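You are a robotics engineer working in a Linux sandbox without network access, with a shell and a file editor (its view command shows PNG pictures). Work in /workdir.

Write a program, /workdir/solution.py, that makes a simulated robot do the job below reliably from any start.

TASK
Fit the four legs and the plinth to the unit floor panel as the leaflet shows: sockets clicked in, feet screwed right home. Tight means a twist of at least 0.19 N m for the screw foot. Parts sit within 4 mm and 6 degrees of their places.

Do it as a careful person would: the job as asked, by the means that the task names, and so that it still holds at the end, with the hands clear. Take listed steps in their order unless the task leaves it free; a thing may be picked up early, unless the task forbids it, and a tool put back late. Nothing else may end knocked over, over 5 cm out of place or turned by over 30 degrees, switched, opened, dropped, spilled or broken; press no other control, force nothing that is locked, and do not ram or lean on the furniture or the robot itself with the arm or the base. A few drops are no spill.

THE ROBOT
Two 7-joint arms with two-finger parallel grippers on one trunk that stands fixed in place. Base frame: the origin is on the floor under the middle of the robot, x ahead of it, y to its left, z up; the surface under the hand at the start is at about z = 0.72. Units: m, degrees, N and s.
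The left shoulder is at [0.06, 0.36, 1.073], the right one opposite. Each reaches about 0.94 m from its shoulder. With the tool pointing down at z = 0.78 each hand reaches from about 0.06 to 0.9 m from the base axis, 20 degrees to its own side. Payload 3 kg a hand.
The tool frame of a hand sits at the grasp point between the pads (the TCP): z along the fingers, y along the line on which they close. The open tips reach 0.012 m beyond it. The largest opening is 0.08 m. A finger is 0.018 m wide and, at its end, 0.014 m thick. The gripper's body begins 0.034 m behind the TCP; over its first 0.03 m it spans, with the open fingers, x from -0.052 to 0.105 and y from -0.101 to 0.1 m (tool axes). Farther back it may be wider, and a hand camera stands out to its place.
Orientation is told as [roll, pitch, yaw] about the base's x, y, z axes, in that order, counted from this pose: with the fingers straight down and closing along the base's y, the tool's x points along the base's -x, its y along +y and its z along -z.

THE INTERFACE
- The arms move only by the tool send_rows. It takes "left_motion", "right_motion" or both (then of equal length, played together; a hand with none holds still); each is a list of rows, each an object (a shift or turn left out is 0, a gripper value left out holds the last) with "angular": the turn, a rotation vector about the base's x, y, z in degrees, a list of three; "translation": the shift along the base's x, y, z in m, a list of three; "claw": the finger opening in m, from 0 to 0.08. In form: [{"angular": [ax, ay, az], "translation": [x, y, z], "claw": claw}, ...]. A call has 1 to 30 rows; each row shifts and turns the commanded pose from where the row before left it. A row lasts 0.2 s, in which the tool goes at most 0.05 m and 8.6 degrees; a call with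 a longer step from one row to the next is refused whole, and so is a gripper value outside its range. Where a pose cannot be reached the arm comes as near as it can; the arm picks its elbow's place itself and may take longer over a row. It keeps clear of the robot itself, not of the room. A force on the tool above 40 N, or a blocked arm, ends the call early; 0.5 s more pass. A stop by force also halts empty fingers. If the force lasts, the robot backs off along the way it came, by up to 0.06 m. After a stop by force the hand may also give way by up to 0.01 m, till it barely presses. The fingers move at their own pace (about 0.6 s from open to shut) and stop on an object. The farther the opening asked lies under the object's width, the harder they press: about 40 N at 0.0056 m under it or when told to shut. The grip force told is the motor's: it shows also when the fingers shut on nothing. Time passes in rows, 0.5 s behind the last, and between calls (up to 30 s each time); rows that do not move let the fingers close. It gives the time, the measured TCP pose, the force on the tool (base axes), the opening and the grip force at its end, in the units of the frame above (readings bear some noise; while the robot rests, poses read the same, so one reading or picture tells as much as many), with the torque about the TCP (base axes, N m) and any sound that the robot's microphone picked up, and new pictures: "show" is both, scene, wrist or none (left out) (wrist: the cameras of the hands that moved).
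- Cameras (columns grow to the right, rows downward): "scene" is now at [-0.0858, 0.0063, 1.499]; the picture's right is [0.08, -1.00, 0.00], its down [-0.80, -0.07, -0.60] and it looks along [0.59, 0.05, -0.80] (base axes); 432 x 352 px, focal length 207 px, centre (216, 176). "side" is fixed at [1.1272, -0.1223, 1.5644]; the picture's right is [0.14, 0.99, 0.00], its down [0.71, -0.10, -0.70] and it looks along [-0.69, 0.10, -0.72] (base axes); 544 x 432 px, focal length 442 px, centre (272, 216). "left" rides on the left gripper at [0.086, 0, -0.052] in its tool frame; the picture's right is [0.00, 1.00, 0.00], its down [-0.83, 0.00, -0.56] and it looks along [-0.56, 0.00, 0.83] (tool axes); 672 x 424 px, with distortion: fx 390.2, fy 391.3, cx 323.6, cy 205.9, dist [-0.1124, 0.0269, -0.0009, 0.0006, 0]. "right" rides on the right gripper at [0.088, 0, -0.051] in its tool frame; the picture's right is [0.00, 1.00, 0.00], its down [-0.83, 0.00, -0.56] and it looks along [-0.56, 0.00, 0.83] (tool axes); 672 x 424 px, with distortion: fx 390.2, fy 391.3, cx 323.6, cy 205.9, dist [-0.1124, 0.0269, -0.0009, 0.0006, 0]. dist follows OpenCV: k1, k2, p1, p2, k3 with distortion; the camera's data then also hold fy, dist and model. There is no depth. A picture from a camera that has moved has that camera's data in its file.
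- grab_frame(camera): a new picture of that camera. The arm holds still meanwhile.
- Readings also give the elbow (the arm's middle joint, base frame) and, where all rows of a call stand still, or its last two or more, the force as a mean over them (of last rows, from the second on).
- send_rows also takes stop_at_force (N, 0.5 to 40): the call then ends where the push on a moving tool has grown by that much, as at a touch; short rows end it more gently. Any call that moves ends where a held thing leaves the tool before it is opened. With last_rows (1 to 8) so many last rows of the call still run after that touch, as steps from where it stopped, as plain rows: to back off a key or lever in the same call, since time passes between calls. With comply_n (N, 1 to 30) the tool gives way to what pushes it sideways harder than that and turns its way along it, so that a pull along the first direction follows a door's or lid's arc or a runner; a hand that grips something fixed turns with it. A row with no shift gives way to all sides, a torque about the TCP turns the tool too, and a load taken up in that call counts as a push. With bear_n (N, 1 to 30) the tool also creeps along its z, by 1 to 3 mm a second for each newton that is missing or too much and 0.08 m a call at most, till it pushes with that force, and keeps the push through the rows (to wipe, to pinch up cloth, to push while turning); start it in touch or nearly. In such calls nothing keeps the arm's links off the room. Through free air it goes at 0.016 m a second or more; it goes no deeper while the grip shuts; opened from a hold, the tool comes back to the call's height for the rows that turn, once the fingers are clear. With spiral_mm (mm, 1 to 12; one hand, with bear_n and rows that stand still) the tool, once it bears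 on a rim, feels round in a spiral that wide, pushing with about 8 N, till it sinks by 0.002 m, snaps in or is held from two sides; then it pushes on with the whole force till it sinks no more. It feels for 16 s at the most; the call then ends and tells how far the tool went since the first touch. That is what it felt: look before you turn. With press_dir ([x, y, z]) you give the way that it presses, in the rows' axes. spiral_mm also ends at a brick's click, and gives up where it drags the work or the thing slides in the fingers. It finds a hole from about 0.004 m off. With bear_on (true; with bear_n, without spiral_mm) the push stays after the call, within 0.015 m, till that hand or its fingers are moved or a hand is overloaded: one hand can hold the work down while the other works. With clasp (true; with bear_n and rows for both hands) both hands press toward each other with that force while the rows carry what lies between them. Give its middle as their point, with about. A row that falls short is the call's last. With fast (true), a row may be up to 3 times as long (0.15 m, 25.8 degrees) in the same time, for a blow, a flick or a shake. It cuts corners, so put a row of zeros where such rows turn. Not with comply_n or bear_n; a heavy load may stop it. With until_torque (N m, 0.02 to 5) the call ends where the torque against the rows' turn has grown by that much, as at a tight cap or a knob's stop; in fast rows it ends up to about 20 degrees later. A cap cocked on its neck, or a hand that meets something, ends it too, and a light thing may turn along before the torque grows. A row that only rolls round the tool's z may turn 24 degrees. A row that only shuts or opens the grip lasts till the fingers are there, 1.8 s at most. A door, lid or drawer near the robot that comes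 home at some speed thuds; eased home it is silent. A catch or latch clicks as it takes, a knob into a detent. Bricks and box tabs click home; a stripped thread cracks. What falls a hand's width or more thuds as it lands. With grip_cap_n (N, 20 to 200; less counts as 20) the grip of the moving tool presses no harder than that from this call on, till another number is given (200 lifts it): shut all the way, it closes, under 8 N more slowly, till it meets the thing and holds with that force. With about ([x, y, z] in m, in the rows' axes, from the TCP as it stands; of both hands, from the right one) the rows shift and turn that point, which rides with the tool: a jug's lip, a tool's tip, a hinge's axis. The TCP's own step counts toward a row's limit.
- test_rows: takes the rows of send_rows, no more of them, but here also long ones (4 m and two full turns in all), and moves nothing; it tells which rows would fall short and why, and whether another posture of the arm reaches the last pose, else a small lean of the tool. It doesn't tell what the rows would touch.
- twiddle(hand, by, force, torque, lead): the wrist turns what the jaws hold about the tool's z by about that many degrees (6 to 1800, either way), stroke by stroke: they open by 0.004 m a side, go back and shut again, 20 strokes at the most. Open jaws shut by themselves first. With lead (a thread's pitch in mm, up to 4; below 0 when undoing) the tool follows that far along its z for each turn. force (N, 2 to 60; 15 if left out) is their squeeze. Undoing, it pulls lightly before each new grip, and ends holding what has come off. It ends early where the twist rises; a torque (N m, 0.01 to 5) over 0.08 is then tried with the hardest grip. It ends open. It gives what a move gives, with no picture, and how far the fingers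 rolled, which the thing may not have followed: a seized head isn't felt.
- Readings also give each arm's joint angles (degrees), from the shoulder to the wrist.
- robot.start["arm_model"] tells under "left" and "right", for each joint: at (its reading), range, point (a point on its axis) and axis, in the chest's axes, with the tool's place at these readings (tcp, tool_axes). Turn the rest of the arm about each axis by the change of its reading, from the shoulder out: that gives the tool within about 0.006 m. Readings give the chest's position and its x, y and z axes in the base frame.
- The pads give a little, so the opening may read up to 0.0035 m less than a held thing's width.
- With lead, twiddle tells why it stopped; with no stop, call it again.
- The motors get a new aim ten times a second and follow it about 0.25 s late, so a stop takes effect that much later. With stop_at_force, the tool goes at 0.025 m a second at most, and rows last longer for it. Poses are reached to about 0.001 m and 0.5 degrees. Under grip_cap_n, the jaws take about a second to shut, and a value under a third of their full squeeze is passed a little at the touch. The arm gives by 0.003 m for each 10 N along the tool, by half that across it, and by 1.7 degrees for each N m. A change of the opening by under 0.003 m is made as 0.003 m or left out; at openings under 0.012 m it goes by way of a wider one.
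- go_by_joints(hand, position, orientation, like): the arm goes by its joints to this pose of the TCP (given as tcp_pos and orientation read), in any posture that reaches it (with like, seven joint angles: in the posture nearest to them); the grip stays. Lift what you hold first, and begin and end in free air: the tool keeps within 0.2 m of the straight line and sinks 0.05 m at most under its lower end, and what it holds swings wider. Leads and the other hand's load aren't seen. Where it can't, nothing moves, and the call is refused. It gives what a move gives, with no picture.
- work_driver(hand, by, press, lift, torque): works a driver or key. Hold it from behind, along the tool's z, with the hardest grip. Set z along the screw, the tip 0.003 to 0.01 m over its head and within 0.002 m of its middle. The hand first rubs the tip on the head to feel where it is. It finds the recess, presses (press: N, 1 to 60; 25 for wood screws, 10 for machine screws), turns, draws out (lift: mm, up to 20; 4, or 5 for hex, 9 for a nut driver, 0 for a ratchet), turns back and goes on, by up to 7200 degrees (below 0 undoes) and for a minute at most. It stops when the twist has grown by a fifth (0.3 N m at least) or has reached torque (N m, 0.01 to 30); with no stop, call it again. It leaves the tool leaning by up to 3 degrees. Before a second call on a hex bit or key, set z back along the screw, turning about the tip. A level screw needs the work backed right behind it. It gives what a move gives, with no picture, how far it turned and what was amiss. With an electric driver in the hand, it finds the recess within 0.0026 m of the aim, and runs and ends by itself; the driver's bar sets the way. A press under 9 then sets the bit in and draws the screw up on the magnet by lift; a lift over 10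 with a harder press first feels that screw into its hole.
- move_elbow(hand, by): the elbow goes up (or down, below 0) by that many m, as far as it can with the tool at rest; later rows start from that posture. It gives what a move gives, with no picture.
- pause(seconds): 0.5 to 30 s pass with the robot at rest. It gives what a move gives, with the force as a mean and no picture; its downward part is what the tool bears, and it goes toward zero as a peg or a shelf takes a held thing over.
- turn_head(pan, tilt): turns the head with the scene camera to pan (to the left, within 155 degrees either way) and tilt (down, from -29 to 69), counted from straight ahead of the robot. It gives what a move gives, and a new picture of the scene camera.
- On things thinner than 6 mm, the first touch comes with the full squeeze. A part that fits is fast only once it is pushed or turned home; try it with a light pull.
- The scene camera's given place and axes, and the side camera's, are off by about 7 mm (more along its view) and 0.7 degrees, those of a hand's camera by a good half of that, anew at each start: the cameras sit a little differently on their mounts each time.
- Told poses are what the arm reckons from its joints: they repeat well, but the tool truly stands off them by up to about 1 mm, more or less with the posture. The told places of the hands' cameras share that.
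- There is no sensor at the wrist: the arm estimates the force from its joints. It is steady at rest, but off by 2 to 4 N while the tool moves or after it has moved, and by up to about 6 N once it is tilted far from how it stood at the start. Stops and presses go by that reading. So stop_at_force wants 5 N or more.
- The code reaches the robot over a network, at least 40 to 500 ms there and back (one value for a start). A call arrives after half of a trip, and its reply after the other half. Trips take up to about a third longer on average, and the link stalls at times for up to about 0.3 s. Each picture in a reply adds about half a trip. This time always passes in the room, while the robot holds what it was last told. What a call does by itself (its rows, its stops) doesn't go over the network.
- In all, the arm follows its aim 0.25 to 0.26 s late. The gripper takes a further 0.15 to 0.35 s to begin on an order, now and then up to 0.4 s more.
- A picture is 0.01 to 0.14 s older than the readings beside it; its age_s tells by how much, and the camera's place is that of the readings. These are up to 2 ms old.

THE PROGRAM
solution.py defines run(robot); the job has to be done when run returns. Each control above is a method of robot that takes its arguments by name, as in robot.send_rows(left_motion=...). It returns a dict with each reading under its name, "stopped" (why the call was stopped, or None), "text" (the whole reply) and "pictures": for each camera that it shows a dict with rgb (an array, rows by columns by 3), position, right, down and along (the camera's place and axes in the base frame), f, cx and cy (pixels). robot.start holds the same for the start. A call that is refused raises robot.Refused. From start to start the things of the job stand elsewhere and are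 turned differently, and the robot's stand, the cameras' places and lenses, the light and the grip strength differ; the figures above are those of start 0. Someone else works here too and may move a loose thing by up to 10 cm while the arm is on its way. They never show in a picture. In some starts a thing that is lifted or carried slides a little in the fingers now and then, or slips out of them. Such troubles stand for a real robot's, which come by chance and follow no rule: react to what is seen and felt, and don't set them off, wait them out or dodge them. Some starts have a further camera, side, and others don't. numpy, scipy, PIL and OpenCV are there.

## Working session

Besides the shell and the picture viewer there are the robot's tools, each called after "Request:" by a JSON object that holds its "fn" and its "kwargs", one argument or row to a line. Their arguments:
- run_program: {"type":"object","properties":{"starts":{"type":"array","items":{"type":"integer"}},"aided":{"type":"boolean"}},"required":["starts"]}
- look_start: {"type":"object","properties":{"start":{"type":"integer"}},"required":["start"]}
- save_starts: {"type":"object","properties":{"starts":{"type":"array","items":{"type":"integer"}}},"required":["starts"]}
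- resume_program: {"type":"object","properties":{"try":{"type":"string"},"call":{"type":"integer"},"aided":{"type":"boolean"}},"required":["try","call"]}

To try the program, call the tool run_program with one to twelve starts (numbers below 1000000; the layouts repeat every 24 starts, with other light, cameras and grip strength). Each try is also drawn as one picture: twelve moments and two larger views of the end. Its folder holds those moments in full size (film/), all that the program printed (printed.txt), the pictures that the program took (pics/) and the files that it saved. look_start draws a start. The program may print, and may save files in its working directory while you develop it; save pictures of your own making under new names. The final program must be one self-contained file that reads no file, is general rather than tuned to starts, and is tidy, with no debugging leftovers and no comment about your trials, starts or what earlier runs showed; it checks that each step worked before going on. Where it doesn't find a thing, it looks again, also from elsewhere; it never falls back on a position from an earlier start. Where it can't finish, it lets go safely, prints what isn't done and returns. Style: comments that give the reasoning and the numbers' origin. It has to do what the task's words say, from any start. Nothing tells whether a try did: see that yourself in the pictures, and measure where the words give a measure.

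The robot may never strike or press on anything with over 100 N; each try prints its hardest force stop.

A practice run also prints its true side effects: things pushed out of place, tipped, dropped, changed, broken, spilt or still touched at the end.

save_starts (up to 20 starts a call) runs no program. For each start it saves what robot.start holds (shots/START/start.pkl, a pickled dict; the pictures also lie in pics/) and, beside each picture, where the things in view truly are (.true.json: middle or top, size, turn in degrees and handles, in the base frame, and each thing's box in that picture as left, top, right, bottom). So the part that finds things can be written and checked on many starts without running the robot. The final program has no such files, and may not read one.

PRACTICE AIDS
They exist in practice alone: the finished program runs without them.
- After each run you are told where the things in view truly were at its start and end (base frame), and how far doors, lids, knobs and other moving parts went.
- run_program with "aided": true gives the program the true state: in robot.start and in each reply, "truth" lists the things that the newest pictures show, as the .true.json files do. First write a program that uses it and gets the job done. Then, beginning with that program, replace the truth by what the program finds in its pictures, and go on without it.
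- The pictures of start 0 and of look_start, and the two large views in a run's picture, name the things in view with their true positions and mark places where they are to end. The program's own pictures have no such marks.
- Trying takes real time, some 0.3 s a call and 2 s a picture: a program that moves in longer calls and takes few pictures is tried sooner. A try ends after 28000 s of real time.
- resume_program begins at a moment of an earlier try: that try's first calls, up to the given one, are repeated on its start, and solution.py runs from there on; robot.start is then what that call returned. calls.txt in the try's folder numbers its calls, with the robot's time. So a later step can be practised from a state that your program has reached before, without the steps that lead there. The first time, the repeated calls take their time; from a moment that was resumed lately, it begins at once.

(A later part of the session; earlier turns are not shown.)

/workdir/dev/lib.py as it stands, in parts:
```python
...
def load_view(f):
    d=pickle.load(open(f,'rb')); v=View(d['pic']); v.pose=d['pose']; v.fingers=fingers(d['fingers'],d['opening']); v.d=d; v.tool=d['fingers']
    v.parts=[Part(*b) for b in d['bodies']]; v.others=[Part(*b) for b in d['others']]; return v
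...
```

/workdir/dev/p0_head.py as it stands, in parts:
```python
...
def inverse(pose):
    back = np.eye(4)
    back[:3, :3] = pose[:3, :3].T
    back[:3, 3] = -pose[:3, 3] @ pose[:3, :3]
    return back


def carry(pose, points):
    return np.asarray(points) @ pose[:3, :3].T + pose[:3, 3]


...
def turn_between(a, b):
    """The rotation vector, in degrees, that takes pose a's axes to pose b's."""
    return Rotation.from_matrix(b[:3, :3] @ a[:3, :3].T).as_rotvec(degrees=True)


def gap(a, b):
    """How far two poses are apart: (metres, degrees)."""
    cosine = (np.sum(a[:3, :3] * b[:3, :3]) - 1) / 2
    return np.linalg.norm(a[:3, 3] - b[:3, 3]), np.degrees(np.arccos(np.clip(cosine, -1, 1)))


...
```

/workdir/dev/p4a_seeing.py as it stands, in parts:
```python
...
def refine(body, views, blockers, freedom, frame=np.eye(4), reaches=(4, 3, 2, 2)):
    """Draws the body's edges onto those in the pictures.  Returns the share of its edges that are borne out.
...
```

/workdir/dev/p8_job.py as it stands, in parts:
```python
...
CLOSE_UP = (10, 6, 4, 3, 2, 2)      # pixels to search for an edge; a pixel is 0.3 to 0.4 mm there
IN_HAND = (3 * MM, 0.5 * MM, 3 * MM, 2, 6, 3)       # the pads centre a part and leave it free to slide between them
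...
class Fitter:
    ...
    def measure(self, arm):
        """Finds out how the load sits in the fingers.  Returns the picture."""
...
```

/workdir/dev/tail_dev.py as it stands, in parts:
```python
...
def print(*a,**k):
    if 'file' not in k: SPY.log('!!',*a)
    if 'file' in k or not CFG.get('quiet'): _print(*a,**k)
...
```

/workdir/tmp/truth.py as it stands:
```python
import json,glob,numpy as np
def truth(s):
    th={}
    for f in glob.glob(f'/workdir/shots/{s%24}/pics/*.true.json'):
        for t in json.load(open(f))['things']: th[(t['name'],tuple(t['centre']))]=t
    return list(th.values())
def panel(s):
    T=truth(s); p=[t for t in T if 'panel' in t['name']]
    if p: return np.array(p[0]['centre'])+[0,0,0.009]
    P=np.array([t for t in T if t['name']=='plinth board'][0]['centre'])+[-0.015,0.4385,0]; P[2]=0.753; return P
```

```bash
cd /workdir; cat dev/p8_job.py
```

```text
# ---------------------------------------------------------------- looking

# A look is (x, y, distance, roll, pitch, yaw), with its target in the bench frame.  These are the left
# hand's; the right hand's are their mirror images.  The calibration needs the holes from many sides.
CALIBRATION = [(-0.02, 0.05, 0.33, 0, 25, 0), (-0.02, 0.13, 0.28, 0, -5, 0), (-0.02, 0, 0.3, 0, 15, 70),
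               (-0.02, 0.13, 0.24, 0, 25, 100), (-0.02, 0, 0.3, 0, 15, -70), (-0.02, 0.12, 0.24, 20, 15, -20),
               (-0.02, -0.1, 0.26, -20, 10, 20)]
# The survey of one end of the board, as (x, pitch, yaw): parts hide behind each other, so it goes all round.
SURVEY = [(-0.07, 10, 75), (0.15, 10, 75), (0.2, 15, 0), (0, 34, 0), (-0.08, 5, 0), (-0.07, 10, -75),
          (0.15, 10, -75), (-0.05, 10, -150)]
ENDS = {"left": 0.385, "right": -0.325}     # y of the middles of the ends, where the parts are laid out


class Lookout:
    """Keeps the scene up to date by looking."""

    def __init__(self, robot, scene):
        self.robot, self.scene = robot, scene

    def make_way_for(self, arm):
        for other in self.scene.arms:
            if other is not arm:
                other.park()

    def get_bearings(self):
        """Finds the panel, calibrates both hand cameras on it, and finds the parts and the leaflet."""
        scene = self.scene
        for arm in scene.arms:
            arm.park()
        for pan, tilt in ((8, 50), (-20, 45), (35, 45), (8, 30), (8, 68)):
            scene.bench = find_panel(View(self.robot.turn_head(pan=pan, tilt=tilt)["pictures"]["scene"]))
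            if scene.bench is not None:
                break
        else:
            raise Setback("the panel is not to be seen")
        views = []
        for arm in scene.arms:
            scene.fixtures = [Body(JIG, scene.bench), Body(UNSEEN, scene.bench)]
            self.calibrate(arm)
            scene.bench = arm.bench
            views += self.sweep(arm, ENDS[arm.hand])
        scene.fixtures = [Body(JIG, scene.bench)]
        take_stock(scene, views)
        rating, leaflet = find_upright(scene, "leaflet", views, scene.bench @ shift(0.235, -0.03, TABLE), 0.1)
        scene.fixtures.append(leaflet if rating > CONVINCING else Body(Shape(UNSEEN.solids[:1]), scene.bench))

    def calibrate(self, arm):
        self.make_way_for(arm)
        views = []
        for farther, swivel in ((0, 0), (0.04, 30), (0.08, -30)):
            views += [arm.look(carry(self.scene.bench, (x, y * arm.side, 0)), distance + farther, roll * arm.side,
                               pitch, yaw * arm.side + swivel) for x, y, distance, roll, pitch, yaw in CALIBRATION]
            found = calibrate([view for view in views if view], self.scene.bench)
            if found:
                arm.mount, arm.bench = found
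                return
        raise Setback(f"the {arm.hand} hand's camera does not make out the panel's holes")

    def sweep(self, arm, y, swivel=0):
        """Pictures of a strip across the bench."""
        self.make_way_for(arm)
        views = [arm.look(carry(self.scene.bench, (x, y, 0)), 0.36, 0, pitch, yaw * arm.side + swivel)
                 for x, pitch, yaw in SURVEY]
        return [view for view in views if view]

    def survey(self, kind, swivel):
        """Goes over the bench strip by strip, till all parts of a kind are accounted for."""
        left, right = self.scene.arms
        strips = [(left, 0.1), (left, ENDS["left"]), (right, -0.12), (right, ENDS["right"]), (right, -0.55)]
        views = []
        for arm, y in strips if kind in ("socket", "clip") else strips[::-1]:
            views += self.sweep(arm, y, swivel)
            take_stock(self.scene, views)
            if not self.scene.missing(kind):
                return

    def look_round(self, point):
        """Looks at the things about a point from all sides."""
        arm = min(self.scene.arms, key=lambda arm: np.linalg.norm(point - arm.kinematics.shoulder))
        self.make_way_for(arm)
        views = [arm.look(point, 0.3, 0, pitch, yaw * arm.side)
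                 for pitch, yaw in ((10, 80), (30, 0), (0, 0), (10, -70), (10, -140))]
        take_stock(self.scene, [view for view in views if view])


# --------------------------------------------------------------- handling

CLOSE_UP = (10, 6, 4, 3, 2, 2)      # pixels to search for an edge; a pixel is 0.3 to 0.4 mm there
IN_HAND = (3 * MM, 0.5 * MM, 3 * MM, 2, 6, 3)       # the pads centre a part and leave it free to slide between them
ON_PANEL = (1.5 * MM, 1.5 * MM, 0.4 * MM, 0.4, 0.4, 0.5)
# How far above its place a part stands once it is let in: on its pegs' barbs, or at the start of its thread.
STANDS = {"socket": 6 * MM, "tube": 0.0, "clip": 0.0, "foot": 9 * MM, "plinth": 0.0}
# The fits have about a millimetre of play, so tries lie that far apart (mm).
PECKS = np.vstack([[0, 0], circle(1.1, 0, sides=6)[:, :2], circle(2.2, 0, sides=10)[:, :2]])


def upright(pose):
    """The pose stood straight, if it leans by no more than a fit's error."""
    up = pose[:3, 2] * np.sign(pose[2, 2])
    return at(pose[:3, 3], turn(unit(np.cross(up, Z)), angle(up, Z)) @ pose) if angle(up, Z) < 2.5 else pose


class Fitter:
    """The things that a hand does with a part."""

    def __init__(self, scene, lookout):
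        self.scene, self.lookout = scene, lookout

    def come_to(self, arm, part, grip, reach):
        """Brings the open fingers round a part, after a last look at it from close by."""
        self.lookout.make_way_for(arm)
        arm.claw(reach.opening)
        arm.travel(part.pose @ grip.pose @ shift(z=-STAND_OFF), reach.behind)
        seen = Part(part.kind, part.pose)
        rating = quality(seen, [arm.picture()], self.scene.bodies([part]), reaches=CLOSE_UP)
        if rating < CONVINCING or np.linalg.norm(seen.centre - part.centre) > 6 * MM:
            raise Setback(f"the {part.kind} is not where it was")
        part.pose = upright(seen.pose)
        part.pose = shift(*(seen.centre - part.centre)) @ part.pose
        pose = part.pose @ grip.pose
        if not arm.home_in(pose, pose[:3, 2], (45, 8, 0)):
            raise Setback(f"something is in the way of the {part.kind}")

    def take(self, plan):
        arm, part = plan.arm, plan.part
        part.pose = plan.source
        self.come_to(arm, part, plan.grip, plan.take)
        arm.claw(0, grip_cap_n=200)
        if abs(arm.opening - plan.grip.width) > 4 * MM:
            raise Setback(f"the fingers missed the {part.kind}")
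        # The pads square the part up and centre it, but leave it where it was along themselves.
        off = carry(inverse(arm.pose), (part.pose @ plan.grip.pose)[:3, 3]) * (1, 0, 1)
        arm.clicked = False
        arm.load, arm.hold, arm.width = part, shift(*off) @ inverse(plan.grip.pose), arm.opening
        if not arm.feel(shift(z=LIFT) @ arm.pose, force=20):
            raise Setback(f"the {part.kind} is caught")

    def measure(self, arm):
        """Finds out how the load sits in the fingers.  Returns the picture."""
        view, seen = arm.picture(), Part(arm.load.kind, arm.load.pose)
        blockers = self.scene.bodies([arm.load])
        rating = quality(seen, [view], blockers, IN_HAND, arm.pose, reaches=CLOSE_UP)
        if rating < 1.5 * CONVINCING:
            slid = [twist(arm.load.pose, np.r_[carry(at(0, arm.pose), (x, 0, z)), np.radians(lean) * arm.pose[:3, 1]],
                          carry(inverse(arm.hold), np.zeros(3)))
                    for x, z, lean in itertools.product((-6 * MM, 0, 6 * MM), (-4 * MM, 0, 6 * MM), range(-30, 31, 10))]
            other = Part(seen.kind, seen.pose)
            rating, seen = max((rating, seen), (best_fit(other, slid, [view], blockers, IN_HAND, arm.pose, 6), other),
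                               key=lambda fit: fit[0])
        if rating < CONVINCING / 2:
            raise Setback(f"the {seen.kind} is not seen in the hand")
        arm.load.pose, arm.hold = seen.pose, inverse(arm.pose) @ seen.pose
        return view

    def sight(self, arm, view, kind, place):
        """Where a place is by the picture, which also shows the load: the camera's own errors then cancel."""
        under = [part for part in self.scene.parts if part.place is not None and part.kind in ("socket", "tube")
                 and np.linalg.norm((part.place - place)[:2, 3]) < MM]
        host = max(under, key=lambda part: part.place[2, 3], default=None)
        origin = host.place if host else np.eye(4)
        mark = Body(host.shape if host else PANEL, arm.bench @ origin)
        refine(mark, [view], self.scene.bodies([host])[1:], ON_PANEL, reaches=CLOSE_UP)
        # What counts is where the part has to enter.
        entry = carry(place, ENTRY[kind] * Z)
        return shift(*(carry(mark.pose @ inverse(origin), entry) - carry(arm.bench, entry))) @ arm.bench @ place

    def let_in(self, arm, target, pecks):
        """Lowers the load into its place; where it stands on a rim, tries again a little to the side."""
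        kind = arm.load.kind
        height = ENTRY[kind]

        def stands():
            return (arm.load.pose - target)[2, 3]

        for x, y in pecks:
            aim = shift(x * MM, y * MM) @ target @ inverse(arm.hold)
            arm.feel(shift(z=height + 14 * MM) @ aim)
            arm.home_in(shift(z=height) @ aim, -Z, (8, 3))
            arm.feel(shift(z=STANDS[kind] - 2 * MM) @ aim, 0.006, 7)
            if stands() > STANDS[kind] + 3 * MM and kind in ("socket", "tube", "plinth"):
                arm.send([{}] * 8, bear_n=10, spiral_mm=4, press_dir=[0, 0, -1])
                arm.check_load()
            height = stands()
            if height < STANDS[kind] + 3 * MM:
                return True
            arm.feel(shift(z=4 * MM) @ arm.pose)
        return False

    def install(self, plan, place):
        """Carries the load to its place and puts it in."""
        arm, kind = plan.arm, plan.part.kind
        same = inverse(self.scene.bench @ place) @ plan.target      # which of the part's like turns was chosen
        hover = shift(z=ENTRY[kind] + HOVER)
        arm.travel(hover @ plan.target @ plan.grip.pose, plan.put.above)
        for pecks in (PECKS[:1], PECKS[:1], PECKS[:7], PECKS[7:]):
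            view = self.measure(arm)
            target = self.sight(arm, view, kind, place) @ same
            if gap(arm.load.pose, hover @ target)[1] > 4:
                self.line_up(arm, hover @ target)
                target = self.sight(arm, self.measure(arm), kind, place) @ same
            if self.let_in(arm, target, pecks):
                return target
            arm.feel(hover @ target @ inverse(arm.hold))
        raise Setback(f"the {kind} does not go in")

    def line_up(self, arm, pose):
        """Brings the load to a pose nearby, if the way it now sits in the fingers allows."""
        tool = pose @ inverse(arm.hold)
        joints = arm.posture(tool, arm.joints)
        if joints is None or arm.clearance(tool, joints, arm.opening, [arm.load]) < 0 or not arm.feel(tool):
            raise Setback(f"the {arm.load.kind} sits askew in the hand")

    def click(self, arm):
        """Presses a socket home: with 30 N, and if that is not enough, with nearly what the robot allows."""
        arm.send([{}] * 10, bear_n=30, press_dir=[0, 0, -1])
        for _ in range(8):
            if arm.clicked or arm.send([{"translation": [0, 0, -MM]}])["stopped"]:
                break
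        arm.send([{}] * 6, bear_n=3, press_dir=[0, 0, -1])
        return arm.clicked

    def let_go(self, arm, opening):
        """Opens the fingers and draws them back the way they came."""
        arm.load = None
        arm.claw(opening)
        if not arm.feel(arm.pose @ shift(z=-STAND_OFF)):
            raise Setback(f"the {arm.hand} hand is caught")

    def set_down(self, arm, target, reach):
        """Carries the load to a free spot and leaves it there."""
        part = arm.load
        arm.travel(shift(z=LIFT) @ target @ inverse(arm.hold), reach.above)
        self.measure(arm)
        lowest = carry(part.pose, part.shape.corners)[:, 2].min() - arm.bench[2, 3]
        if arm.feel(shift(z=5 * MM - lowest) @ arm.pose):
            arm.feel(shift(z=-8 * MM) @ arm.pose, 0.006, 6)
        self.let_go(arm, reach.opening)
        self.lookout.look_round(part.centre)

    def put_away(self, arm):
        """Sets the load down on the panel in any way that the present grip allows."""
        part, planner = arm.load, Planner(self.scene, MM)
        arm.feel(shift(z=max(0, arm.bench[2, 3] + 0.17 - part.centre[2])) @ arm.pose, force=20)
        spots = [self.scene.bench @ station @ turn(Z, yaw) @ lying(part.kind, tilt) @ same
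                 for station in STATIONS for yaw in range(0, 360, 30) for tilt, _ in RESTS[part.kind]
                 for same in SYMMETRIES[part.kind]]
        for spot in sorted(spots, key=lambda spot: angle((spot @ inverse(arm.hold))[:3, 2], -Z) // 10)[:600]:
            if is_vacant(self.scene, part, spot):
                reach = planner.reach(arm, part, spot @ inverse(arm.hold), arm.width, LIFT)
                if reach:
                    return self.set_down(arm, spot, reach)
        raise Setback(f"there is nowhere to put the {part.kind}")

    # -- screwing

    def stroke_choices(self, foot):
        """Ways to turn a foot, as (degrees a stroke, arm, first grip, reach), the longest strokes first.

        With the fingers straight down, the last joint does all the turning.  Where that is out of reach,
        the hand leans toward its shoulder and swings round the leg, in shorter strokes.
        """
        planner, choices = Planner(self.scene, 2.5 * MM), []
        for lean in (0, 12, 24, 36):
            for arm, sign in itertools.product(self.scene.arms, {np.sign(lean), -np.sign(lean)}):
                ring = [turn(Z, -about) @ at(FOOT_GRIP * Z, tool_axes(pitch=sign * lean)) for about in range(0, 360, 15)]
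                postures = [arm.posture(foot.pose @ pose) for pose in ring]
                postures = [q if q is not None and arm.clearance(foot.pose @ pose, q, 0.07, [foot]) > 4 * MM else None
                            for pose, q in zip(ring, postures)]
                smooth = [a is not None and b is not None and np.abs(a - b).max() < 35
                          for a, b in zip(postures, postures[1:] + postures[:1])]
                length, first = max((sum(itertools.takewhile(bool, smooth[k:] + smooth[:k])), k) for k in range(24))
                first = (first + 1) % 24    # a step is left spare at either end
                reach = length > 4 and planner.reach(arm, foot, foot.pose @ ring[first], 55 * MM, 0.0)
                if reach:
                    choices.append((min(15 * (length - 2), 270), arm, Grip(ring[first], 55 * MM, 0), reach))
            if any(choice[0] >= 120 for choice in choices):
                break
        return sorted(choices, key=lambda choice: (-choice[0], choice[3].cost))

    def screw(self, foot):
        """Turns a foot in till it is tight."""
        choices = self.stroke_choices(foot)
        if not choices:
            raise Setback("no hand can turn the foot")
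        stroke, arm, grip, reach = choices[0]
        self.come_to(arm, foot, grip, reach)
        row = {"angular": [0, 0, -15], "translation": [0, 0, -PITCH * 15 / 360]}
        back = {name: np.negative(step).tolist() for name, step in row.items()}
        start = arm.pose
        count = stroke // 15
        while count > 2 and "fall short" in arm.robot.test_rows(**{f"{arm.hand}_motion": [row] * count})["text"]:
            count -= 1
        for _ in range(1 + 1800 // (15 * count)):
            # A light grip is the torque limiter: at 20 N the pads slip at 0.4 to 0.9 N m.
            arm.claw(0, grip_cap_n=20)
            if abs(arm.opening - grip.width) > 4 * MM:
                raise Setback("the fingers missed the foot")
            reply = arm.send([row] * count, fast=True, until_torque=0.45)
            if (reply["stopped"] or reply[f"{arm.hand}_torque"][2] > 0.35) and self.tighten(arm):
                return self.let_go(arm, reach.opening) or arm
            arm.claw(grip.width + 12 * MM)
            turned = -turn_between(start, arm.pose)[2] % 360
            arm.check(arm.send([back] * (round(turned / 15) % 24), fast=True))
            arm.feel(start)
        raise Setback("the foot does not come tight")

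    def tighten(self, arm):
        """Turns on by single degrees till the twist reads 0.6 N m: three times what is asked, as it reads 0.15 off."""
        arm.claw(0, grip_cap_n=200)
        for _ in range(25):
            if arm.send([{"angular": [0, 0, -1]}])[f"{arm.hand}_torque"][2] > 0.6:
                return True
        return False


PITCH = 3 * MM          # of the feet's thread
FOOT_GRIP = 46 * MM


# ---------------------------------------------------------------- the job

def is_vacant(scene, part, pose):
    return all(Body(part.shape, pose).clearance(other) >= 25 * MM for other in scene.parts if other is not part)


def lies_at(part, pose, rise=0.0):
    """Whether a part is at a pose, or up to rise above it, with a margin inside the task's 4 mm and 6 degrees."""
    for same in alike(part.kind, pose):
        x, y, z = carry(part.pose, part.shape.centre) - carry(same, part.shape.centre)
        askew = angle(part.pose[:3, 2], same[:3, 2]) if part.kind == "foot" else gap(part.pose, same)[1]
        if np.hypot(x, y) < 3.5 * MM and -3 * MM < z < rise + 3 * MM and askew < 5:
            return True
    return False


class Job:
    def __init__(self, robot):
        self.scene = Scene()
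        self.scene.arms = [Arm(robot, hand, self.scene) for hand in HANDS]
        self.lookout = Lookout(robot, self.scene)
        self.fitter = Fitter(self.scene, self.lookout)

    def choose(self, kind, place):
        """A plan for one of the loose parts, and whether it ends at the place or only on the panel."""
        sources = [(part, squared_up(part)) for part in self.scene.loose(kind)]
        target = self.scene.bench @ place
        for margin in (2.5 * MM, 0.5 * MM, -MM) if sources else ():
            planner = Planner(self.scene, margin)
            plan = planner.transfer(sources, target, ENTRY[kind] + HOVER)
            if plan:
                return plan, True
            plan = planner.by_the_panel(sources, target)
            if plan:
                return plan, False
        return None, False

    def attempt(self, kind, place, number):
        """One try at getting a part to a place, or at least a step nearer."""
        scene, fitter = self.scene, self.fitter
        part = next((part for part in scene.loose(kind)
                     if lies_at(part, scene.bench @ place, STANDS[kind] * (kind == "foot"))), None)
        if not part:
            plan, direct = self.choose(kind, place)
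            if not plan:
                return self.lookout.survey(kind, 25 * number)
            arm, part = plan.arm, plan.part
            self.busy = part
            fitter.take(plan)
            if not direct:
                return fitter.set_down(arm, plan.target, plan.put)
            target = fitter.install(plan, place)
            if kind == "socket" and not fitter.click(arm):
                raise Setback("the socket did not click")
            fitter.let_go(arm, plan.put.opening)
            part.pose = target @ shift(z=STANDS[kind] * (kind == "foot"))
            rating = quality(part, [arm.picture()], scene.bodies([part]), reaches=CLOSE_UP)
            if rating < CONVINCING or not lies_at(part, target, STANDS[kind] * (kind == "foot")):
                raise Setback(f"the {kind} does not seem to be in its place")
        self.busy = part
        if kind == "foot":
            part.pose = squared_up(part)
            fitter.screw(part)
        part.place, part.pose = place, scene.bench @ place

    def recover(self):
        """Frees the hands after a setback, and looks at what has become of the part."""
        for arm in self.scene.arms:
            if arm.load and arm.opening > arm.width - 5 * MM:
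                return self.fitter.put_away(arm)
            if arm.load or arm.room_at(arm.joints) < SPARE:
                self.fitter.let_go(arm, arm.opening + 12 * MM)
        self.lookout.look_round(self.busy.centre)

    def fit(self, kind, place):
        for number in range(10):
            try:
                self.attempt(kind, place, number)
            except Setback as setback:
                print(f"Trying again: {setback}.")
                self.recover()
            if self.scene.fitted(place):
                return
        raise Setback(f"no {kind} could be fitted")

    def work(self):
        for kind, places in PLACES.items():
            # Tubes and feet lie at the front, so the rear legs get theirs first.
            for place in places[2:] + places[:2] if kind in ("tube", "foot") else places:
                if not self.scene.fitted(place):
                    self.fit(kind, place)


def run(robot):
    job = Job(robot)
    try:
        job.lookout.get_bearings()
        job.work()
    except Setback as setback:
        print(f"Stopping: {setback}.")
    for arm in job.scene.arms:
        arm.park()
```

```bash
cd /workdir; cat tmp/sum.py; python3 tmp/sum.py 'runs/015*'; ls runs; cat tmp/z.py tmp/refit.py dev/sub.py
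```

```text
import sys,re,glob
for d in sorted(sum((glob.glob(a) for a in sys.argv[1:]),[])):
    L=open(d+'/log.txt').read().split('\n'); o=[]; cur=None; notes=[]
    for l in L:
        m=re.search(r'== FIT (\w+) (\d)',l)
        if m: cur=[m[1][0]+m[2],0,0,'']; o.append(cur)
        elif cur:
            if ' lowered' in l: cur[1]+=1
            if '. spiral' in l: cur[2]+=1
            if 'VIA' in l: cur[3]+='v'
            if 'survey' in l: cur[3]+='S'
        if '!!' in l or 'REFUSED' in l or 'Error' in l or 'thud' in l or 'above 40' in l or 'crack' in l or ('get_bearings' in l and '{}' not in l): notes.append('    '+(cur[0] if cur else '')+' '+re.sub(r'\s+',' ',l.replace('Trying again: ',''))[:130])
    print(d[5:],' '.join(c[0]+(':%d'%c[1] if c[1]!=1 else '')+('@'*c[2])+c[3] for c in o)); 
    if notes: print('\n'.join(notes[:14]))
015_start0 s0 s1 s2@ s3 t2 t3 t0 t1 c0:2 c1 f2 f3:2
    f3  347 634s !! the foot is not seen in the hand.
    f3  376 685s !! the foot is not seen in the hand.
    f3  405 741s !! the foot is not seen in the hand.
    f3  409 746s !! Stopping: the foot is not seen in the hand.
015_start10 s0@ s1 s2 s3 t2 t3 t0 t1@ c0:2 c1:2v f2 f3 f0:2 f1 p0
    f0  440 801s !! the foot is not seen in the hand.
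015_start14 s0@ s1 s2 s3 t2 t3 t0 t1:2@ c0:2v c1:21 f2 f3 f0 f1:2 p0:2v
    s3  140 232s REFUSED go_by_joints it found no way there; nothing moved
    s3  142 234s REFUSED go_by_joints it found no way there; nothing moved
    s3  144 235s REFUSED go_by_joints it found no way there; nothing moved
    c1  407 708s !! the clip does not go in.
    f1  652 1158s !! the foot is not seen in the hand.
015_start19 s0 s1 s2@ s3@ t2 t3@ t0@ t1@ c0:10v
    c0  259 483s REFUSED go_by_joints it found no way there; nothing moved
    c0  260 483s REFUSED go_by_joints it found no way there; nothing moved
    c0  262 484s REFUSED go_by_joints it found no way there; nothing moved
    c0  264 486s REFUSED go_by_joints it found no way there; nothing moved
    c0  264 486s !! the left hand found no free way.
    c0  291 533s REFUSED go_by_joints it found no way there; nothing moved
    c0  293 535s REFUSED go_by_joints it found no way there; nothing moved
    c0  295 536s REFUSED go_by_joints it found no way there; nothing moved
    c0  297 537s REFUSED go_by_joints it found no way there; nothing moved
    c0  297 537s !! the left hand found no free way.
    c0  323 581s REFUSED go_by_joints it found no way there; nothing moved
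    c0  325 583s REFUSED go_by_joints it found no way there; nothing moved
    c0  327 584s REFUSED go_by_joints it found no way there; nothing moved
    c0  329 585s REFUSED go_by_joints it found no way there; nothing moved
015_start6 s0 s1@ s2@ s3@ t2 t3:2@@ t0 t1 c0:10v
    c0  269 502s REFUSED go_by_joints it found no way there; nothing moved
    c0  271 504s REFUSED go_by_joints it found no way there; nothing moved
    c0  273 505s REFUSED go_by_joints it found no way there; nothing moved
    c0  275 507s REFUSED go_by_joints it found no way there; nothing moved
    c0  275 507s !! the right hand found no free way.
    c0  307 563s REFUSED go_by_joints it found no way there; nothing moved
    c0  309 564s REFUSED go_by_joints it found no way there; nothing moved
    c0  311 566s REFUSED go_by_joints it found no way there; nothing moved
    c0  313 567s REFUSED go_by_joints it found no way there; nothing moved
    c0  313 567s !! the right hand found no free way.
    c0  345 622s REFUSED go_by_joints it found no way there; nothing moved
    c0  347 624s REFUSED go_by_joints it found no way there; nothing moved
    c0  349 625s REFUSED go_by_joints it found no way there; nothing moved
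    c0  351 626s REFUSED go_by_joints it found no way there; nothing moved
002_start1
004_start0
005_start0
006_start2
006_start5
006_start6
006_start7
007_start0
008_start6
009_start0
010_start0
011_start0
012_start0
012_start4
013_start1
013_start11
013_start12
013_start13
013_start16
013_start2
013_start3
013_start5
013_start6
013_start7
013_start8
013_start9
014_start0
014_start1
014_start6
015_start0
015_start10
015_start14
015_start19
015_start6
016_start19
017_start19
exec(open('/workdir/dev/lib.py').read())
cols,sc,half=int(sys.argv[1]),float(sys.argv[2]),int(sys.argv[3]); ims=[]
for f in sys.argv[4:]:
    v=load_view(f); p=v.parts[0]
    im=cv2.resize(((v.rgb/255.)**0.5*255).astype(np.uint8),None,fx=sc,fy=sc,interpolation=cv2.INTER_CUBIC)
    for q in v.project(carry(p.pose,p.shape.points[visible_edges(p,v,[])])): cv2.circle(im,tuple(np.round(((q+.5)*sc-.5)*16).astype(int)),16,(255,0,255),-1,cv2.LINE_AA,4)
    c=v.project(p.centre)*sc; ims.append(cv2.getRectSubPix(im,(int(2*half*sc),int(1.6*half*sc)),(float(c[0]),float(c[1]))))
mont(ims,cols,'/workdir/tmp/a.png')
exec(open('/workdir/dev/lib.py').read())
for f in sorted(sum((glob.glob(a) for a in sys.argv[1:]),[])):
    v=load_view(f); p=v.parts[1]; b=p.pose; hand='measure' in f
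    q=quality(p,[v],[],IN_HAND if hand else SNUG,v.tool if hand else np.eye(4),reaches=CLOSE_UP)
    e,t=match(p,v.d['truth']); print(f[9:-4],'q%.2f'%q,'err',e.round(1),tilt(p),t,'in tool',(carry(inverse(v.tool),p.centre)*1000).round(1))
def sub(f,a,b):
    f='/workdir/dev/'+f; s=open(f).read(); assert s.count(a)==1,(f,a,s.count(a)); open(f,'w').write(s.replace(a,b))
def between(f,a,b,new):
    """replace from the start of a up to (not including) b"""
    f='/workdir/dev/'+f; s=open(f).read(); assert s.count(a)==1,(f,a,s.count(a)); i=s.index(a); j=s.index(b,i+1) if b else len(s); open(f,'w').write(s[:i]+new+s[j:])
```

```bash
cd /workdir; sed -n '/FIT plinth/,$p' runs/015_start14/log.txt | cut -c1-190; echo; sed -n '/FIT clip 0/,/FIT foot/p' runs/015_start10/log.txt | cut -c1-190; grep -h -B3 -A3 REFUSED runs/015_start6/log.txt | head -30 | cut -c1-330
```

```text
 728 1295s == FIT plinth 0 real 1791
 728 1295s   plan right VIA from [  14.6 -438.4   50.7] tilt 0 tool 0/0 c0.0 w16
 732 1306s    come_to plinth q0.54 moved [ 0.2 -0.9  0.4] [-0.   0.3  0.1] err[ 0.5 -0.4  0.7] tilt 0/0
 735 1312s    homed True [-0.1  0.8 -0.4] [ 0.1 -0.  -0.2]
 737 1316s    taken w15.9
 741 1322s    measure plinth q0.85 moved [-0.  -0.   0.2] [ 0.  -0.5  0.1] err[ 0.5 -0.7  0.8] tilt 0/0
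 743 1327s    lowered True [-0.1  0.2  1.7] [-0.  -0.1  0. ]
 757 1351s    look_round missing {}
 757 1351s   plan left direct from [-68.8  79.7  68.9] tilt 0 tool 0/0 c0.0 w16
 760 1357s    come_to plinth q0.70 moved [-0.1  0.2 -1.7] [-0.7 -1.2 -0.2] err[ 0.3 -0.3 -1.2] tilt 2/0
 763 1362s    homed True [-0.2  0.5 -0.4] [ 0.   0.  -0.2]
 765 1366s    taken w15.9
 768 1370s    measure plinth q0.85 moved [-0.  -0.   1.4] [0.2 0.  0.1] err[0.3 0.  0.8] tilt 0/0
 768 1370s    sight [-0.2 -0.  -0.1] hold [ -0.5   0.2 112.2]
 771 1373s    homed True [0.9 0.4 0.4] [ 0.2  0.1 -0.1]
 772 1378s    lowered True [0.7 0.2 1.9] [-0.1 -0.1 -0.1]
 772 1378s    let_in plinth True 1 [ 0.9 -0.  -0.1] [-0.1 -0.1 -0.1]
 775 1383s    attempt plinth q0.67 moved [ 0.8 -0.1  0.1] [-0.2  0.  -0.1] err[ 0.2 -0.3  0.7] tilt 0/0

 216  392s == FIT clip 0 real 512
 216  392s   plan left direct from [123.  389.4  -8.9] tilt 0 tool 60/60 c10.8 w38
 220  401s    come_to clip q0.78 moved [ 0.  -0.   0.6] [ 0.3  0.2 -0.1] err[0.6 0.5 0.4] tilt 0/0
 223  406s    homed True [ 0.6 -0.  -1. ] [ 0.  -0.2  0.1]
 225  411s    taken w38.0
 228  414s    measure clip q0.73 moved [ 0.3 -0.5 -0.5] [0.4 0.1 0.7] err[-0.6 -0.3  0.3] tilt 0/0
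 228  414s    sight [-0.1  1.3 -0. ] hold [-14.3  -0.2  13. ]
 231  417s    homed True [-0.2 -0.2 -0.5] [-0.2 -0.1  0.1]
 232  419s    lowered False [ 0.2 -0.1 90.3] [-0.1 -0.2  0. ]
 233  420s    let_in clip False 1 [ 0.1 -0.2 92. ] [-0.1 -0.2  0. ]
 235  422s    measure clip q0.74 moved [-0.4 -0.6  0.4] [-0.1  0.  -0.1] err[ 0.2 -0.7  0.4] tilt 0/1
 235  422s    sight [-1.  -1.3  0.1] hold [-13.7   0.2  13.3]
 238  425s    homed True [0.9 0.2 0.2] [-0.3  0.3 -0.1]
 241  443s    lowered False [0.8 0.7 3.8] [-0.1  0.  -0. ]
 241  443s    let_in clip True 1 [0.8 0.6 1.9] [-0.1  0.  -0. ]
 244  447s    attempt clip q0.81 moved [1.4 1.2 2. ] [-0.1 -0.5 -0.2] err[-0.3  0.6  0.8] tilt 0/0
 244  447s == FIT clip 1 real 580
 244  447s   plan left VIA from [175.3 255.4  -8.7] tilt 0 tool 0/0 c7.3 w38
 249  458s    come_to clip q0.77 moved [-0.6 -0.4  0.4] [ 0.  -0.4 -0.1] err[-0.5  0.2  0.4] tilt 1/0
 252  463s    homed True [0.1 0.5 0.1] [-0.1 -0.   0.2]
 254  467s    taken w37.0
 258  471s    measure clip q0.81 moved [-0.6 -0.  -0.4] [ 0.4 -0.7 -0.3] err[-0.3  0.1 -0.3] tilt 1/0
 260  476s    lowered True [ 0.4 -0.2  2.6] [ 0.1  0.  -0. ]
 272  494s    look_round missing {}
 272  494s   plan left direct from [ 0.7 14.8  8.6] tilt 0 tool 30/30 c5.2 w38
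 276  502s    come_to clip q0.78 moved [-0.5 -0.2  1.5] [-0.4  0.3  0.1] err[ 0.1 -0.3  0.8] tilt 1/0
 279  507s    homed True [0.6 1.  0.6] [-0.1  0.3 -0.2]
 281  512s    taken w37.2
 284  516s    measure clip q0.78 moved [ 0.6  0.8 -0.3] [-0.2 -0.   0.4] err[-0.1  0.5 -0.2] tilt 0/0
 284  516s    sight [ 0.6 -0.3 -0. ] hold [ 6.9  0.5 30.4]
 287  519s    homed True [-0.2  0.8 -0.6] [0.2 0.1 0.2]
 290  536s    lowered True [-0.   0.1  3.8] [ 0.3 -0.1  0.3]
 290  536s    let_in clip True 1 [-0.1  0.3  1.9] [ 0.3 -0.1  0.3]
 293  541s    attempt clip q0.57 moved [-0.1 -0.3 -0.1] [ 0.3  0.3 -0.1] err[-0.2 -0.  -1.4] tilt 0/0
 293  541s == FIT foot 2 real 674
 263  493s    come_to clip q0.69 moved [-0.7  0.1  1.6] [ 0.  -0.6  0. ] err[-0.8  0.2  1.6] tilt 1/0
 266  498s    homed True [ 0.2  0.2 -0.3] [ 0.4 -0.3 -0.3]
 268  502s    taken w36.9
 269  502s REFUSED go_by_joints it found no way there; nothing moved
 271  504s REFUSED go_by_joints it found no way there; nothing moved
 273  505s REFUSED go_by_joints it found no way there; nothing moved
 275  507s REFUSED go_by_joints it found no way there; nothing moved
 275  507s !! Trying again: the right hand found no free way.
 278  513s    measure clip q0.61 moved [-0.2 -1.  -0.6] [ 0.3  0.4 -0. ] err[-0.9 -0.5  1.6] tilt 1/0
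 280  517s    lowered True [0.6 0.8 2.5] [ 0.2 -0.2  0. ]
--
 301  553s    come_to clip q0.63 moved [-0.8  0.1  1.6] [ 0.2 -0.2  0.1] err[-0.8 -0.3  1.5] tilt 1/0
 304  558s    homed True [ 0.1 -0.2  0.1] [-0.1  0.  -0.1]
 306  563s    taken w36.9
 307  563s REFUSED go_by_joints it found no way there; nothing moved
 309  564s REFUSED go_by_joints it found no way there; nothing moved
 311  566s REFUSED go_by_joints it found no way there; nothing moved
 313  567s REFUSED go_by_joints it found no way there; nothing moved
 313  567s !! Trying again: the right hand found no free way.
 316  571s    measure clip q0.61 moved [-0.1 -1.4 -0.6] [0.5 0.1 0.2] err[-0.3 -0.6  0.9] tilt 1/0
 318  576s    lowered False [0.2 0.7 3.9] [0. 0. 0.]
--
 339  612s    come_to clip q0.65 moved [-0.9 -0.1  1.5] [ 0.4 -0.5  0.2] err[-0.7 -0.1  1.5] tilt 1/0
 342  618s    homed True [-0.5  1.3 -0.1] [ 0.  -0.1  0.2]
 344  622s    taken w37.0
 345  622s REFUSED go_by_joints it found no way there; nothing moved
 347  624s REFUSED go_by_joints it found no way there; nothing moved
 349  625s REFUSED go_by_joints it found no way there; nothing moved
 351  626s REFUSED go_by_joints it found no way there; nothing moved
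 351  626s !! Trying again: the right hand found no free way.
```

```bash
cd /workdir; sed -n '/FIT clip 1/,/FIT foot/p' runs/015_start14/log.txt | grep -v homed | cut -c1-150 | head -70
```

```text
 285  519s == FIT clip 1 real 694
 285  519s   plan left direct from [104.5 432.1 -11.2] tilt 156 tool 22/45 c8.9 w56
 289  526s    come_to clip q0.43 moved [ 1.  -0.5  0.4] [-1.6 -7.1  1.2] err[ 2.5 -1.4 -2.3] tilt 150/0
 294  536s    taken w55.9
 299  544s    measure clip q0.26 moved [1.9 0.1 1.9] [-1.2  1.1 -0.2] err[ 0.7 -0.6 -1.4] tilt 178/30
 299  544s    sight [-1.5 -1.   0. ] hold [-0.1 -9.5  1.4]
 301  547s    measure clip q0.67 moved [ 0.3  0.2 -0.5] [-0.1  0.   0.3] err[-0.5  0.3  1.2] tilt 179/1
 301  547s    sight [-0.6 -0.8  0. ] hold [-0.  -9.7  2. ]
 306  562s    lowered False [-0.7  0.1 35.4] [0.1 0.1 0.1]
 307  562s    let_in clip False 1 [-0.8  0.  37.6] [0.1 0.1 0.1]
 309  566s    measure clip q0.67 moved [-0.2 -0.3  0.2] [ 0.1 -0.2 -0. ] err[0.1 0.1 0.8] tilt 179/1
 309  566s    sight [-0.6 -0.8  0.1] hold [-0.2 -9.4  1.8]
 314  581s    lowered False [-0.1 -0.1 35.8] [-0.1  0.2  0. ]
 315  582s    let_in clip False 1 [-0.3 -0.2 37.7] [-0.1  0.2  0. ]
 317  586s    measure clip q0.67 moved [ 0.3 -0.   0.2] [-0.2  0.1 -0. ] err[-0.1 -0.6  0.7] tilt 180/1
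 317  586s    sight [-0.6 -1.   0. ] hold [ 0.2 -9.4  1.7]
 322  600s    lowered False [ 1.  -0.6 36.3] [-0.2 -0.2 -0. ]
 327  606s    lowered False [-0.5 -0.7 36.1] [ 0.3 -0.2 -0. ]
 332  612s    lowered False [ 0.   0.  36.1] [-0.   0.2 -0.1]
 337  618s    lowered False [-0.1 -0.6 36. ] [-0.   0.2  0. ]
 342  624s    lowered False [-0.   0.1 35.6] [ 0.1 -0.3  0. ]
 347  630s    lowered False [-0.6  0.  35.5] [ 0.1 -0.3  0. ]
 352  636s    lowered False [-0.3 -0.3 35.7] [ 0.1  0.2 -0.5]
 353  636s    let_in clip False 7 [ 0.2 -0.8 38. ] [ 0.1  0.2 -0.5]
 355  640s    measure clip q0.66 moved [-0.2 -0.2 -0.4] [ 0.1  0.  -0. ] err[-0.7 -0.6  0.6] tilt 180/0
 355  640s    sight [-0.5 -1.1  0. ] hold [-0.2 -9.2  2. ]
 359  646s    lowered False [ 0.6 -1.  89.9] [0.1 0.3 0. ]
 364  651s    lowered False [-0.3  0.1 90. ] [ 0. -0. -0.]
 369  657s    lowered False [ 0.2  0.1 89.9] [-0.3  0.2 -0. ]
 374  662s    lowered False [ 0.2 -1.1 90. ] [-0.1  0.1 -0. ]
 379  668s    lowered False [-0.2 -0.5 89.8] [-0.1  0.1 -0. ]
 384  674s    lowered False [ 0.8 -1.  89.5] [-0.1 -0.1 -0. ]
 390  687s    lowered False [ 0.2 -0.2 50.1] [-0.1 -0.1 -0. ]
 395  693s    lowered False [-0.1  0.4 50. ] [-0.1 -0.1 -0. ]
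 400  698s    lowered False [ 0.  -0.  50.2] [-0.1  0.4 -0. ]
 405  704s    lowered False [-0.4 -0.4 49.9] [ 0.4 -0.  -0. ]
 406  705s    let_in clip False 10 [ 1.4 -1.7 52. ] [ 0.4 -0.  -0. ]
 407  708s !! Trying again: the clip does not go in.
 411  713s    measure clip q0.69 moved [-0.1 -0.2  0.3] [-0.2 -0.  -0.1] err[ 0.  -0.6  0.9] tilt 180/1
 413  718s    lowered True [ 0.6 -0.3  3.3] [-0.1  0.1 -0.1]
 425  737s    look_round missing {}
 425  737s   plan left direct from [-2.7 14.2 10. ] tilt 180 tool 30/30 c4.4 w38
 428  744s    come_to clip q0.65 moved [ 0.2 -0.   1.1] [0.2 0.3 0. ] err[0.8 0.  1.7] tilt 180/0
 433  753s    taken w37.5
 436  756s    measure clip q0.73 moved [-0.1  0.4 -0.7] [-0.5 -0.2 -0.2] err[-0.3 -0.7  1.2] tilt 179/0
 436  756s    sight [-0.2 -1.7 -0. ] hold [15.2 -0.1  8.3]
 442  777s    lowered False [0.2 0.2 3.4] [-0.  -0.  -0.2]
 442  777s    let_in clip True 1 [0.3 0.2 1.4] [-0.  -0.  -0.2]
 445  781s    attempt clip q0.60 moved [ 0.3 -0.2 -0.8] [-0.3 -0.2  0.1] err[-0.2 -1.8 -1.2] tilt 180/0
 445  781s == FIT foot 2 real 1050
```

```bash
cd /workdir; cat > tmp/t9.py <<'E'
exec(open('/workdir/dev/lib.py').read())
import collections
R=collections.defaultdict(list)
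for f in sorted(glob.glob('runs/01[45]*/v*measure.pkl')):
    v=load_view(f); p=v.parts[1]; b=p.pose
    t=time.time(); s=refine(p,[v],[],IN_HAND,v.tool,CLOSE_UP); t=time.time()-t
    mv=(carry(inverse(v.tool),p.centre)-carry(inverse(v.tool)@b,p.shape.centre))*1000
    R[p.kind].append(s)
    if np.abs(mv).max()>2 or gap(b,p.pose)[1]>2.5 or s<.55: print(f[5:-12],p.kind,'%.2f'%s,mv.round(1),(turn_between(b,p.pose)@v.tool[:3,:3]).round(1),'%.2fs'%t)
for k in R: print(k,len(R[k]),np.percentile(R[k],[0,10,50,90]))
E
python3 tmp/t9.py
```

```text
014_start0/v0078 socket 0.43 [ 0.3 -0.3 -0.4] [-0.2 -0.1 -0.3] 0.01s
014_start0/v0085 socket 0.43 [ 0.6 -0.5  1. ] [1.5 3.  1.2] 0.01s
014_start0/v0109 socket 0.44 [ 0.9 -0.2 -1.3] [ 0.1  0.1 -0.1] 0.01s
014_start0/v0129 socket 0.36 [ 1.2 -0.3 -0.6] [-0.2  0.4 -0.3] 0.01s
014_start0/v0136 socket 0.35 [ 0.   0.2 -0. ] [0.4 0.5 0.4] 0.01s
014_start0/v0157 socket 0.39 [-0.1 -0.5 -1. ] [ 0.5 -0.5  0.5] 0.01s
014_start1/v0079 socket 0.49 [ 0.8 -0.5 -1.1] [ 0.6 -0.9  0.7] 0.01s
014_start1/v0128 socket 0.55 [ 0.7 -0.3  0.3] [1.  1.6 0.8] 0.01s
014_start1/v0165 socket 0.55 [0.8 0.1 1.1] [-1.   1.1 -0.8] 0.01s
014_start1/v0242 socket 0.46 [-0.   0.  -0.6] [-0.2  0.6 -0. ] 0.01s
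014_start1/v0249 socket 0.50 [ 3.1 -0.3 -2.4] [-1.5 -0.4 -1.5] 0.01s
014_start1/v0284 socket 0.49 [ 2.6 -0.4 -1.7] [-0.9 -1.4 -0.8] 0.01s
014_start1/v0307 socket 0.55 [-0.1  0.  -0.8] [-0.6  1.  -0.5] 0.01s
014_start1/v0314 socket 0.48 [0.5 0.1 2.3] [-0.1 -0.1  0.3] 0.01s
014_start1/v0351 socket 0.51 [ 0.  -0.8  0.7] [1.1 4.1 0. ] 0.01s
014_start6/v0079 socket 0.46 [ 1.1  0.2 -0.1] [-0.4  0.1 -0.1] 0.01s
014_start6/v0081 socket 0.48 [-1.   0.2  3. ] [-0.2  3.3  0.2] 0.01s
014_start6/v0088 socket 0.48 [-0.8  0.2  3.1] [ 0.   3.7 -0.3] 0.01s
014_start6/v0090 socket 0.50 [-0.9  0.  -0.2] [-0.  -0.8 -0. ] 0.01s
014_start6/v0174 socket 0.53 [ 0.   0.7 -1.7] [-0.2  0.9  0. ] 0.01s
014_start6/v0202 socket 0.52 [0.5 0.3 0.7] [-0.2  1.3 -0.2] 0.01s
015_start0/v0076 socket 0.43 [ 0.4  0.  -0.7] [0.2 0.4 0. ] 0.01s
015_start0/v0095 socket 0.44 [ 0.4  0.3 -0.6] [-0.1  0.2 -0.1] 0.01s
015_start0/v0114 socket 0.37 [ 0.1 -0.1 -0.5] [0.5 0.4 0.5] 0.01s
015_start0/v0136 socket 0.41 [-1.   0.4  0.1] [-0.1  0.1  0.4] 0.01s
015_start0/v0174 tube 0.52 [-0.8 -1.   1.9] [ 0.5 -0.  -3. ] 0.01s
015_start0/v0230 clip 0.68 [-0.1  0.3  0.3] [-0.7  2.7 -0.3] 0.01s
015_start0/v0258 clip 0.67 [0.  0.7 0.6] [0.3 3.2 0.8] 0.01s
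015_start0/v0279 foot 0.36 [ 0.3 -0.1 -0.5] [ 0.3 -0.9  0.4] 0.01s
015_start0/v0347 foot 0.39 [ 2.5 -0.5 -1. ] [-0.3  1.2  0.6] 0.01s
015_start0/v0351 foot 0.45 [ 1.8 -0.4 -1.4] [-0.   1.1 -0.1] 0.01s
015_start0/v0376 foot 0.41 [ 0.8  0.  -2.4] [ 0.1 -2.2 -0.4] 0.01s
015_start0/v0380 foot 0.39 [ 0.5  0.  -2.2] [ 0.8 -2.5  0. ] 0.01s
015_start0/v0405 foot 0.43 [ 0.8 -0.2 -2.5] [ 1.5 -0.2 -0.2] 0.01s
015_start0/v0409 foot 0.41 [ 0.3  0.1 -2.3] [ 0.7 -0.3 -0.4] 0.01s
015_start10/v0076 socket 0.44 [ 0.5 -0.  -0.4] [ 0.8 -1.7  0.9] 0.01s
015_start10/v0078 socket 0.50 [0.6 0.4 2. ] [-0.4  9.2 -0.2] 0.01s
015_start10/v0098 socket 0.53 [ 1.1  0.4 -1.2] [0.  1.  0.1] 0.01s
015_start10/v0117 socket 0.48 [ 0.2  0.7 -0.1] [0.2 1.  0.2] 0.01s
015_start10/v0136 socket 0.49 [-0.  -0.  -0.5] [ 0.2  0.8 -0. ] 0.01s
015_start10/v0173 tube 0.73 [-0.6  0.3 -0.7] [-0.   0.8 -2.8] 0.01s
015_start10/v0305 foot 0.44 [ 0.6  0.4 -1.6] [-0.3  0.4  0.6] 0.01s
015_start10/v0371 foot 0.40 [-1.1  0.2 -0.9] [-1.1 -0.7  0.6] 0.01s
015_start10/v0440 foot 0.40 [ 0.4  0.2 -2.2] [-1.   0.5 -0.3] 0.01s
015_start10/v0444 foot 0.47 [ 1.1  0.  -2.6] [-0.   0.2  0.6] 0.01s
015_start10/v0471 foot 0.44 [-0.   0.4 -0.3] [ 0.3  0.2 -0.1] 0.01s
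015_start10/v0519 foot 0.44 [-0.6  0.2 -0.9] [ 0.9 -1.2  1. ] 0.01s
015_start14/v0076 socket 0.48 [-0.8 -0.4  0. ] [-0.  -1.3  0.4] 0.01s
015_start14/v0102 socket 0.54 [ 0.2 -0.  -0.3] [-0.2  0.4  0. ] 0.01s
015_start14/v0121 socket 0.51 [ 0.1  0.4 -1.5] [0.  0.3 0. ] 0.01s
015_start14/v0168 tube 0.56 [ 0.4 -0.2  0.3] [ 0.3 -0.1 -2.8] 0.01s
015_start14/v0204 tube 0.50 [0.4 0.1 0.2] [-0.3  0.3  0.5] 0.01s
015_start14/v0229 tube 0.56 [-1.2  0.6 -1.7] [-0.5 -2.  -4.1] 0.01s
015_start14/v0299 clip 0.26 [ 2.8 -0.1 -0.1] [-1.  -1.1 -0.7] 0.01s
015_start14/v0456 foot 0.50 [-0.2 -0.  -0.3] [-0.2  0.8  0.3] 0.01s
015_start14/v0458 foot 0.49 [ 0.2  0.  -0.1] [-0.   0.2 -0.1] 0.01s
015_start14/v0523 foot 0.46 [ 0.2  0.3 -1.4] [-0.   0.9  0.3] 0.01s
015_start14/v0587 foot 0.32 [ 0.3 -0.4 -0.6] [ 0.  -0.4 -0.5] 0.01s
015_start14/v0652 foot 0.32 [-0.1 -0.2 -1.7] [-1.7 -1.   0.3] 0.01s
015_start14/v0656 foot 0.35 [-0.4 -0.5 -1.2] [-1.6 -0.7 -0.1] 0.01s
015_start14/v0684 foot 0.35 [-0.3  0.   0.7] [-0.3 -2.6 -0.3] 0.01s
015_start19/v0076 socket 0.45 [ 0.1  0.4 -0.6] [-0.4 -0.5  0.3] 0.01s
015_start19/v0096 socket 0.49 [ 0.3  0.2 -1.2] [-0.5 -0.2  0.1] 0.01s
015_start19/v0116 socket 0.47 [ 0.6  0.1 -1.9] [ 0.   0.3 -0.2] 0.01s
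015_start19/v0136 socket 0.48 [ 0.8  0.3 -1.2] [-0.2  0.  -0.2] 0.01s
015_start19/v0194 tube 0.59 [0.2 0.9 0.1] [ 1.1 -0.6 -4. ] 0.01s
015_start19/v0196 tube 0.54 [-0.8 -0.2  0.4] [-0.2  0.4 -0.3] 0.01s
015_start6/v0077 socket 0.51 [-0.6  0.8  1.7] [-0.   0.8  0.3] 0.01s
015_start6/v0121 socket 0.52 [ 0.3  0.5 -0.5] [0.2 0.1 0. ] 0.01s
015_start6/v0141 socket 0.53 [ 0.7  0.9 -0.3] [0.6 1.1 0.5] 0.01s
015_start6/v0178 tube 0.52 [-0.3  0.3  0.6] [ 0.5 -0.4  0.8] 0.01s
015_start6/v0186 tube 0.48 [-1.6  0.6 -0. ] [-0.9  2.8 -6.6] 0.01s
015_start6/v0188 tube 0.55 [-0.7 -0.3 -0.9] [0.1 1.2 0.1] 0.01s
015_start6/v0207 tube 0.58 [-0.6 -0.2 -0.4] [-0.4  0.4  2.8] 0.01s
socket 46 [0.35 0.42 0.49 0.55]
tube 25 [0.48 0.52 0.63 0.74]
clip 36 [0.26 0.62 0.66 0.75]
foot 20 [0.32 0.35 0.41 0.47]
plinth 3 [0.85 0.85 0.85 0.89]
```

```bash
cd /workdir; python3 tmp/z.py 3 2 130 runs/015_start0/v0376_measure.pkl runs/015_start14/v0652_measure.pkl runs/015_start10/v0305_measure.pkl runs/015_start0/v0114_measure.pkl runs/015_start10/v0078_measure.pkl runs/015_start6/v0186_measure.pkl
```

```text
(no output)
```

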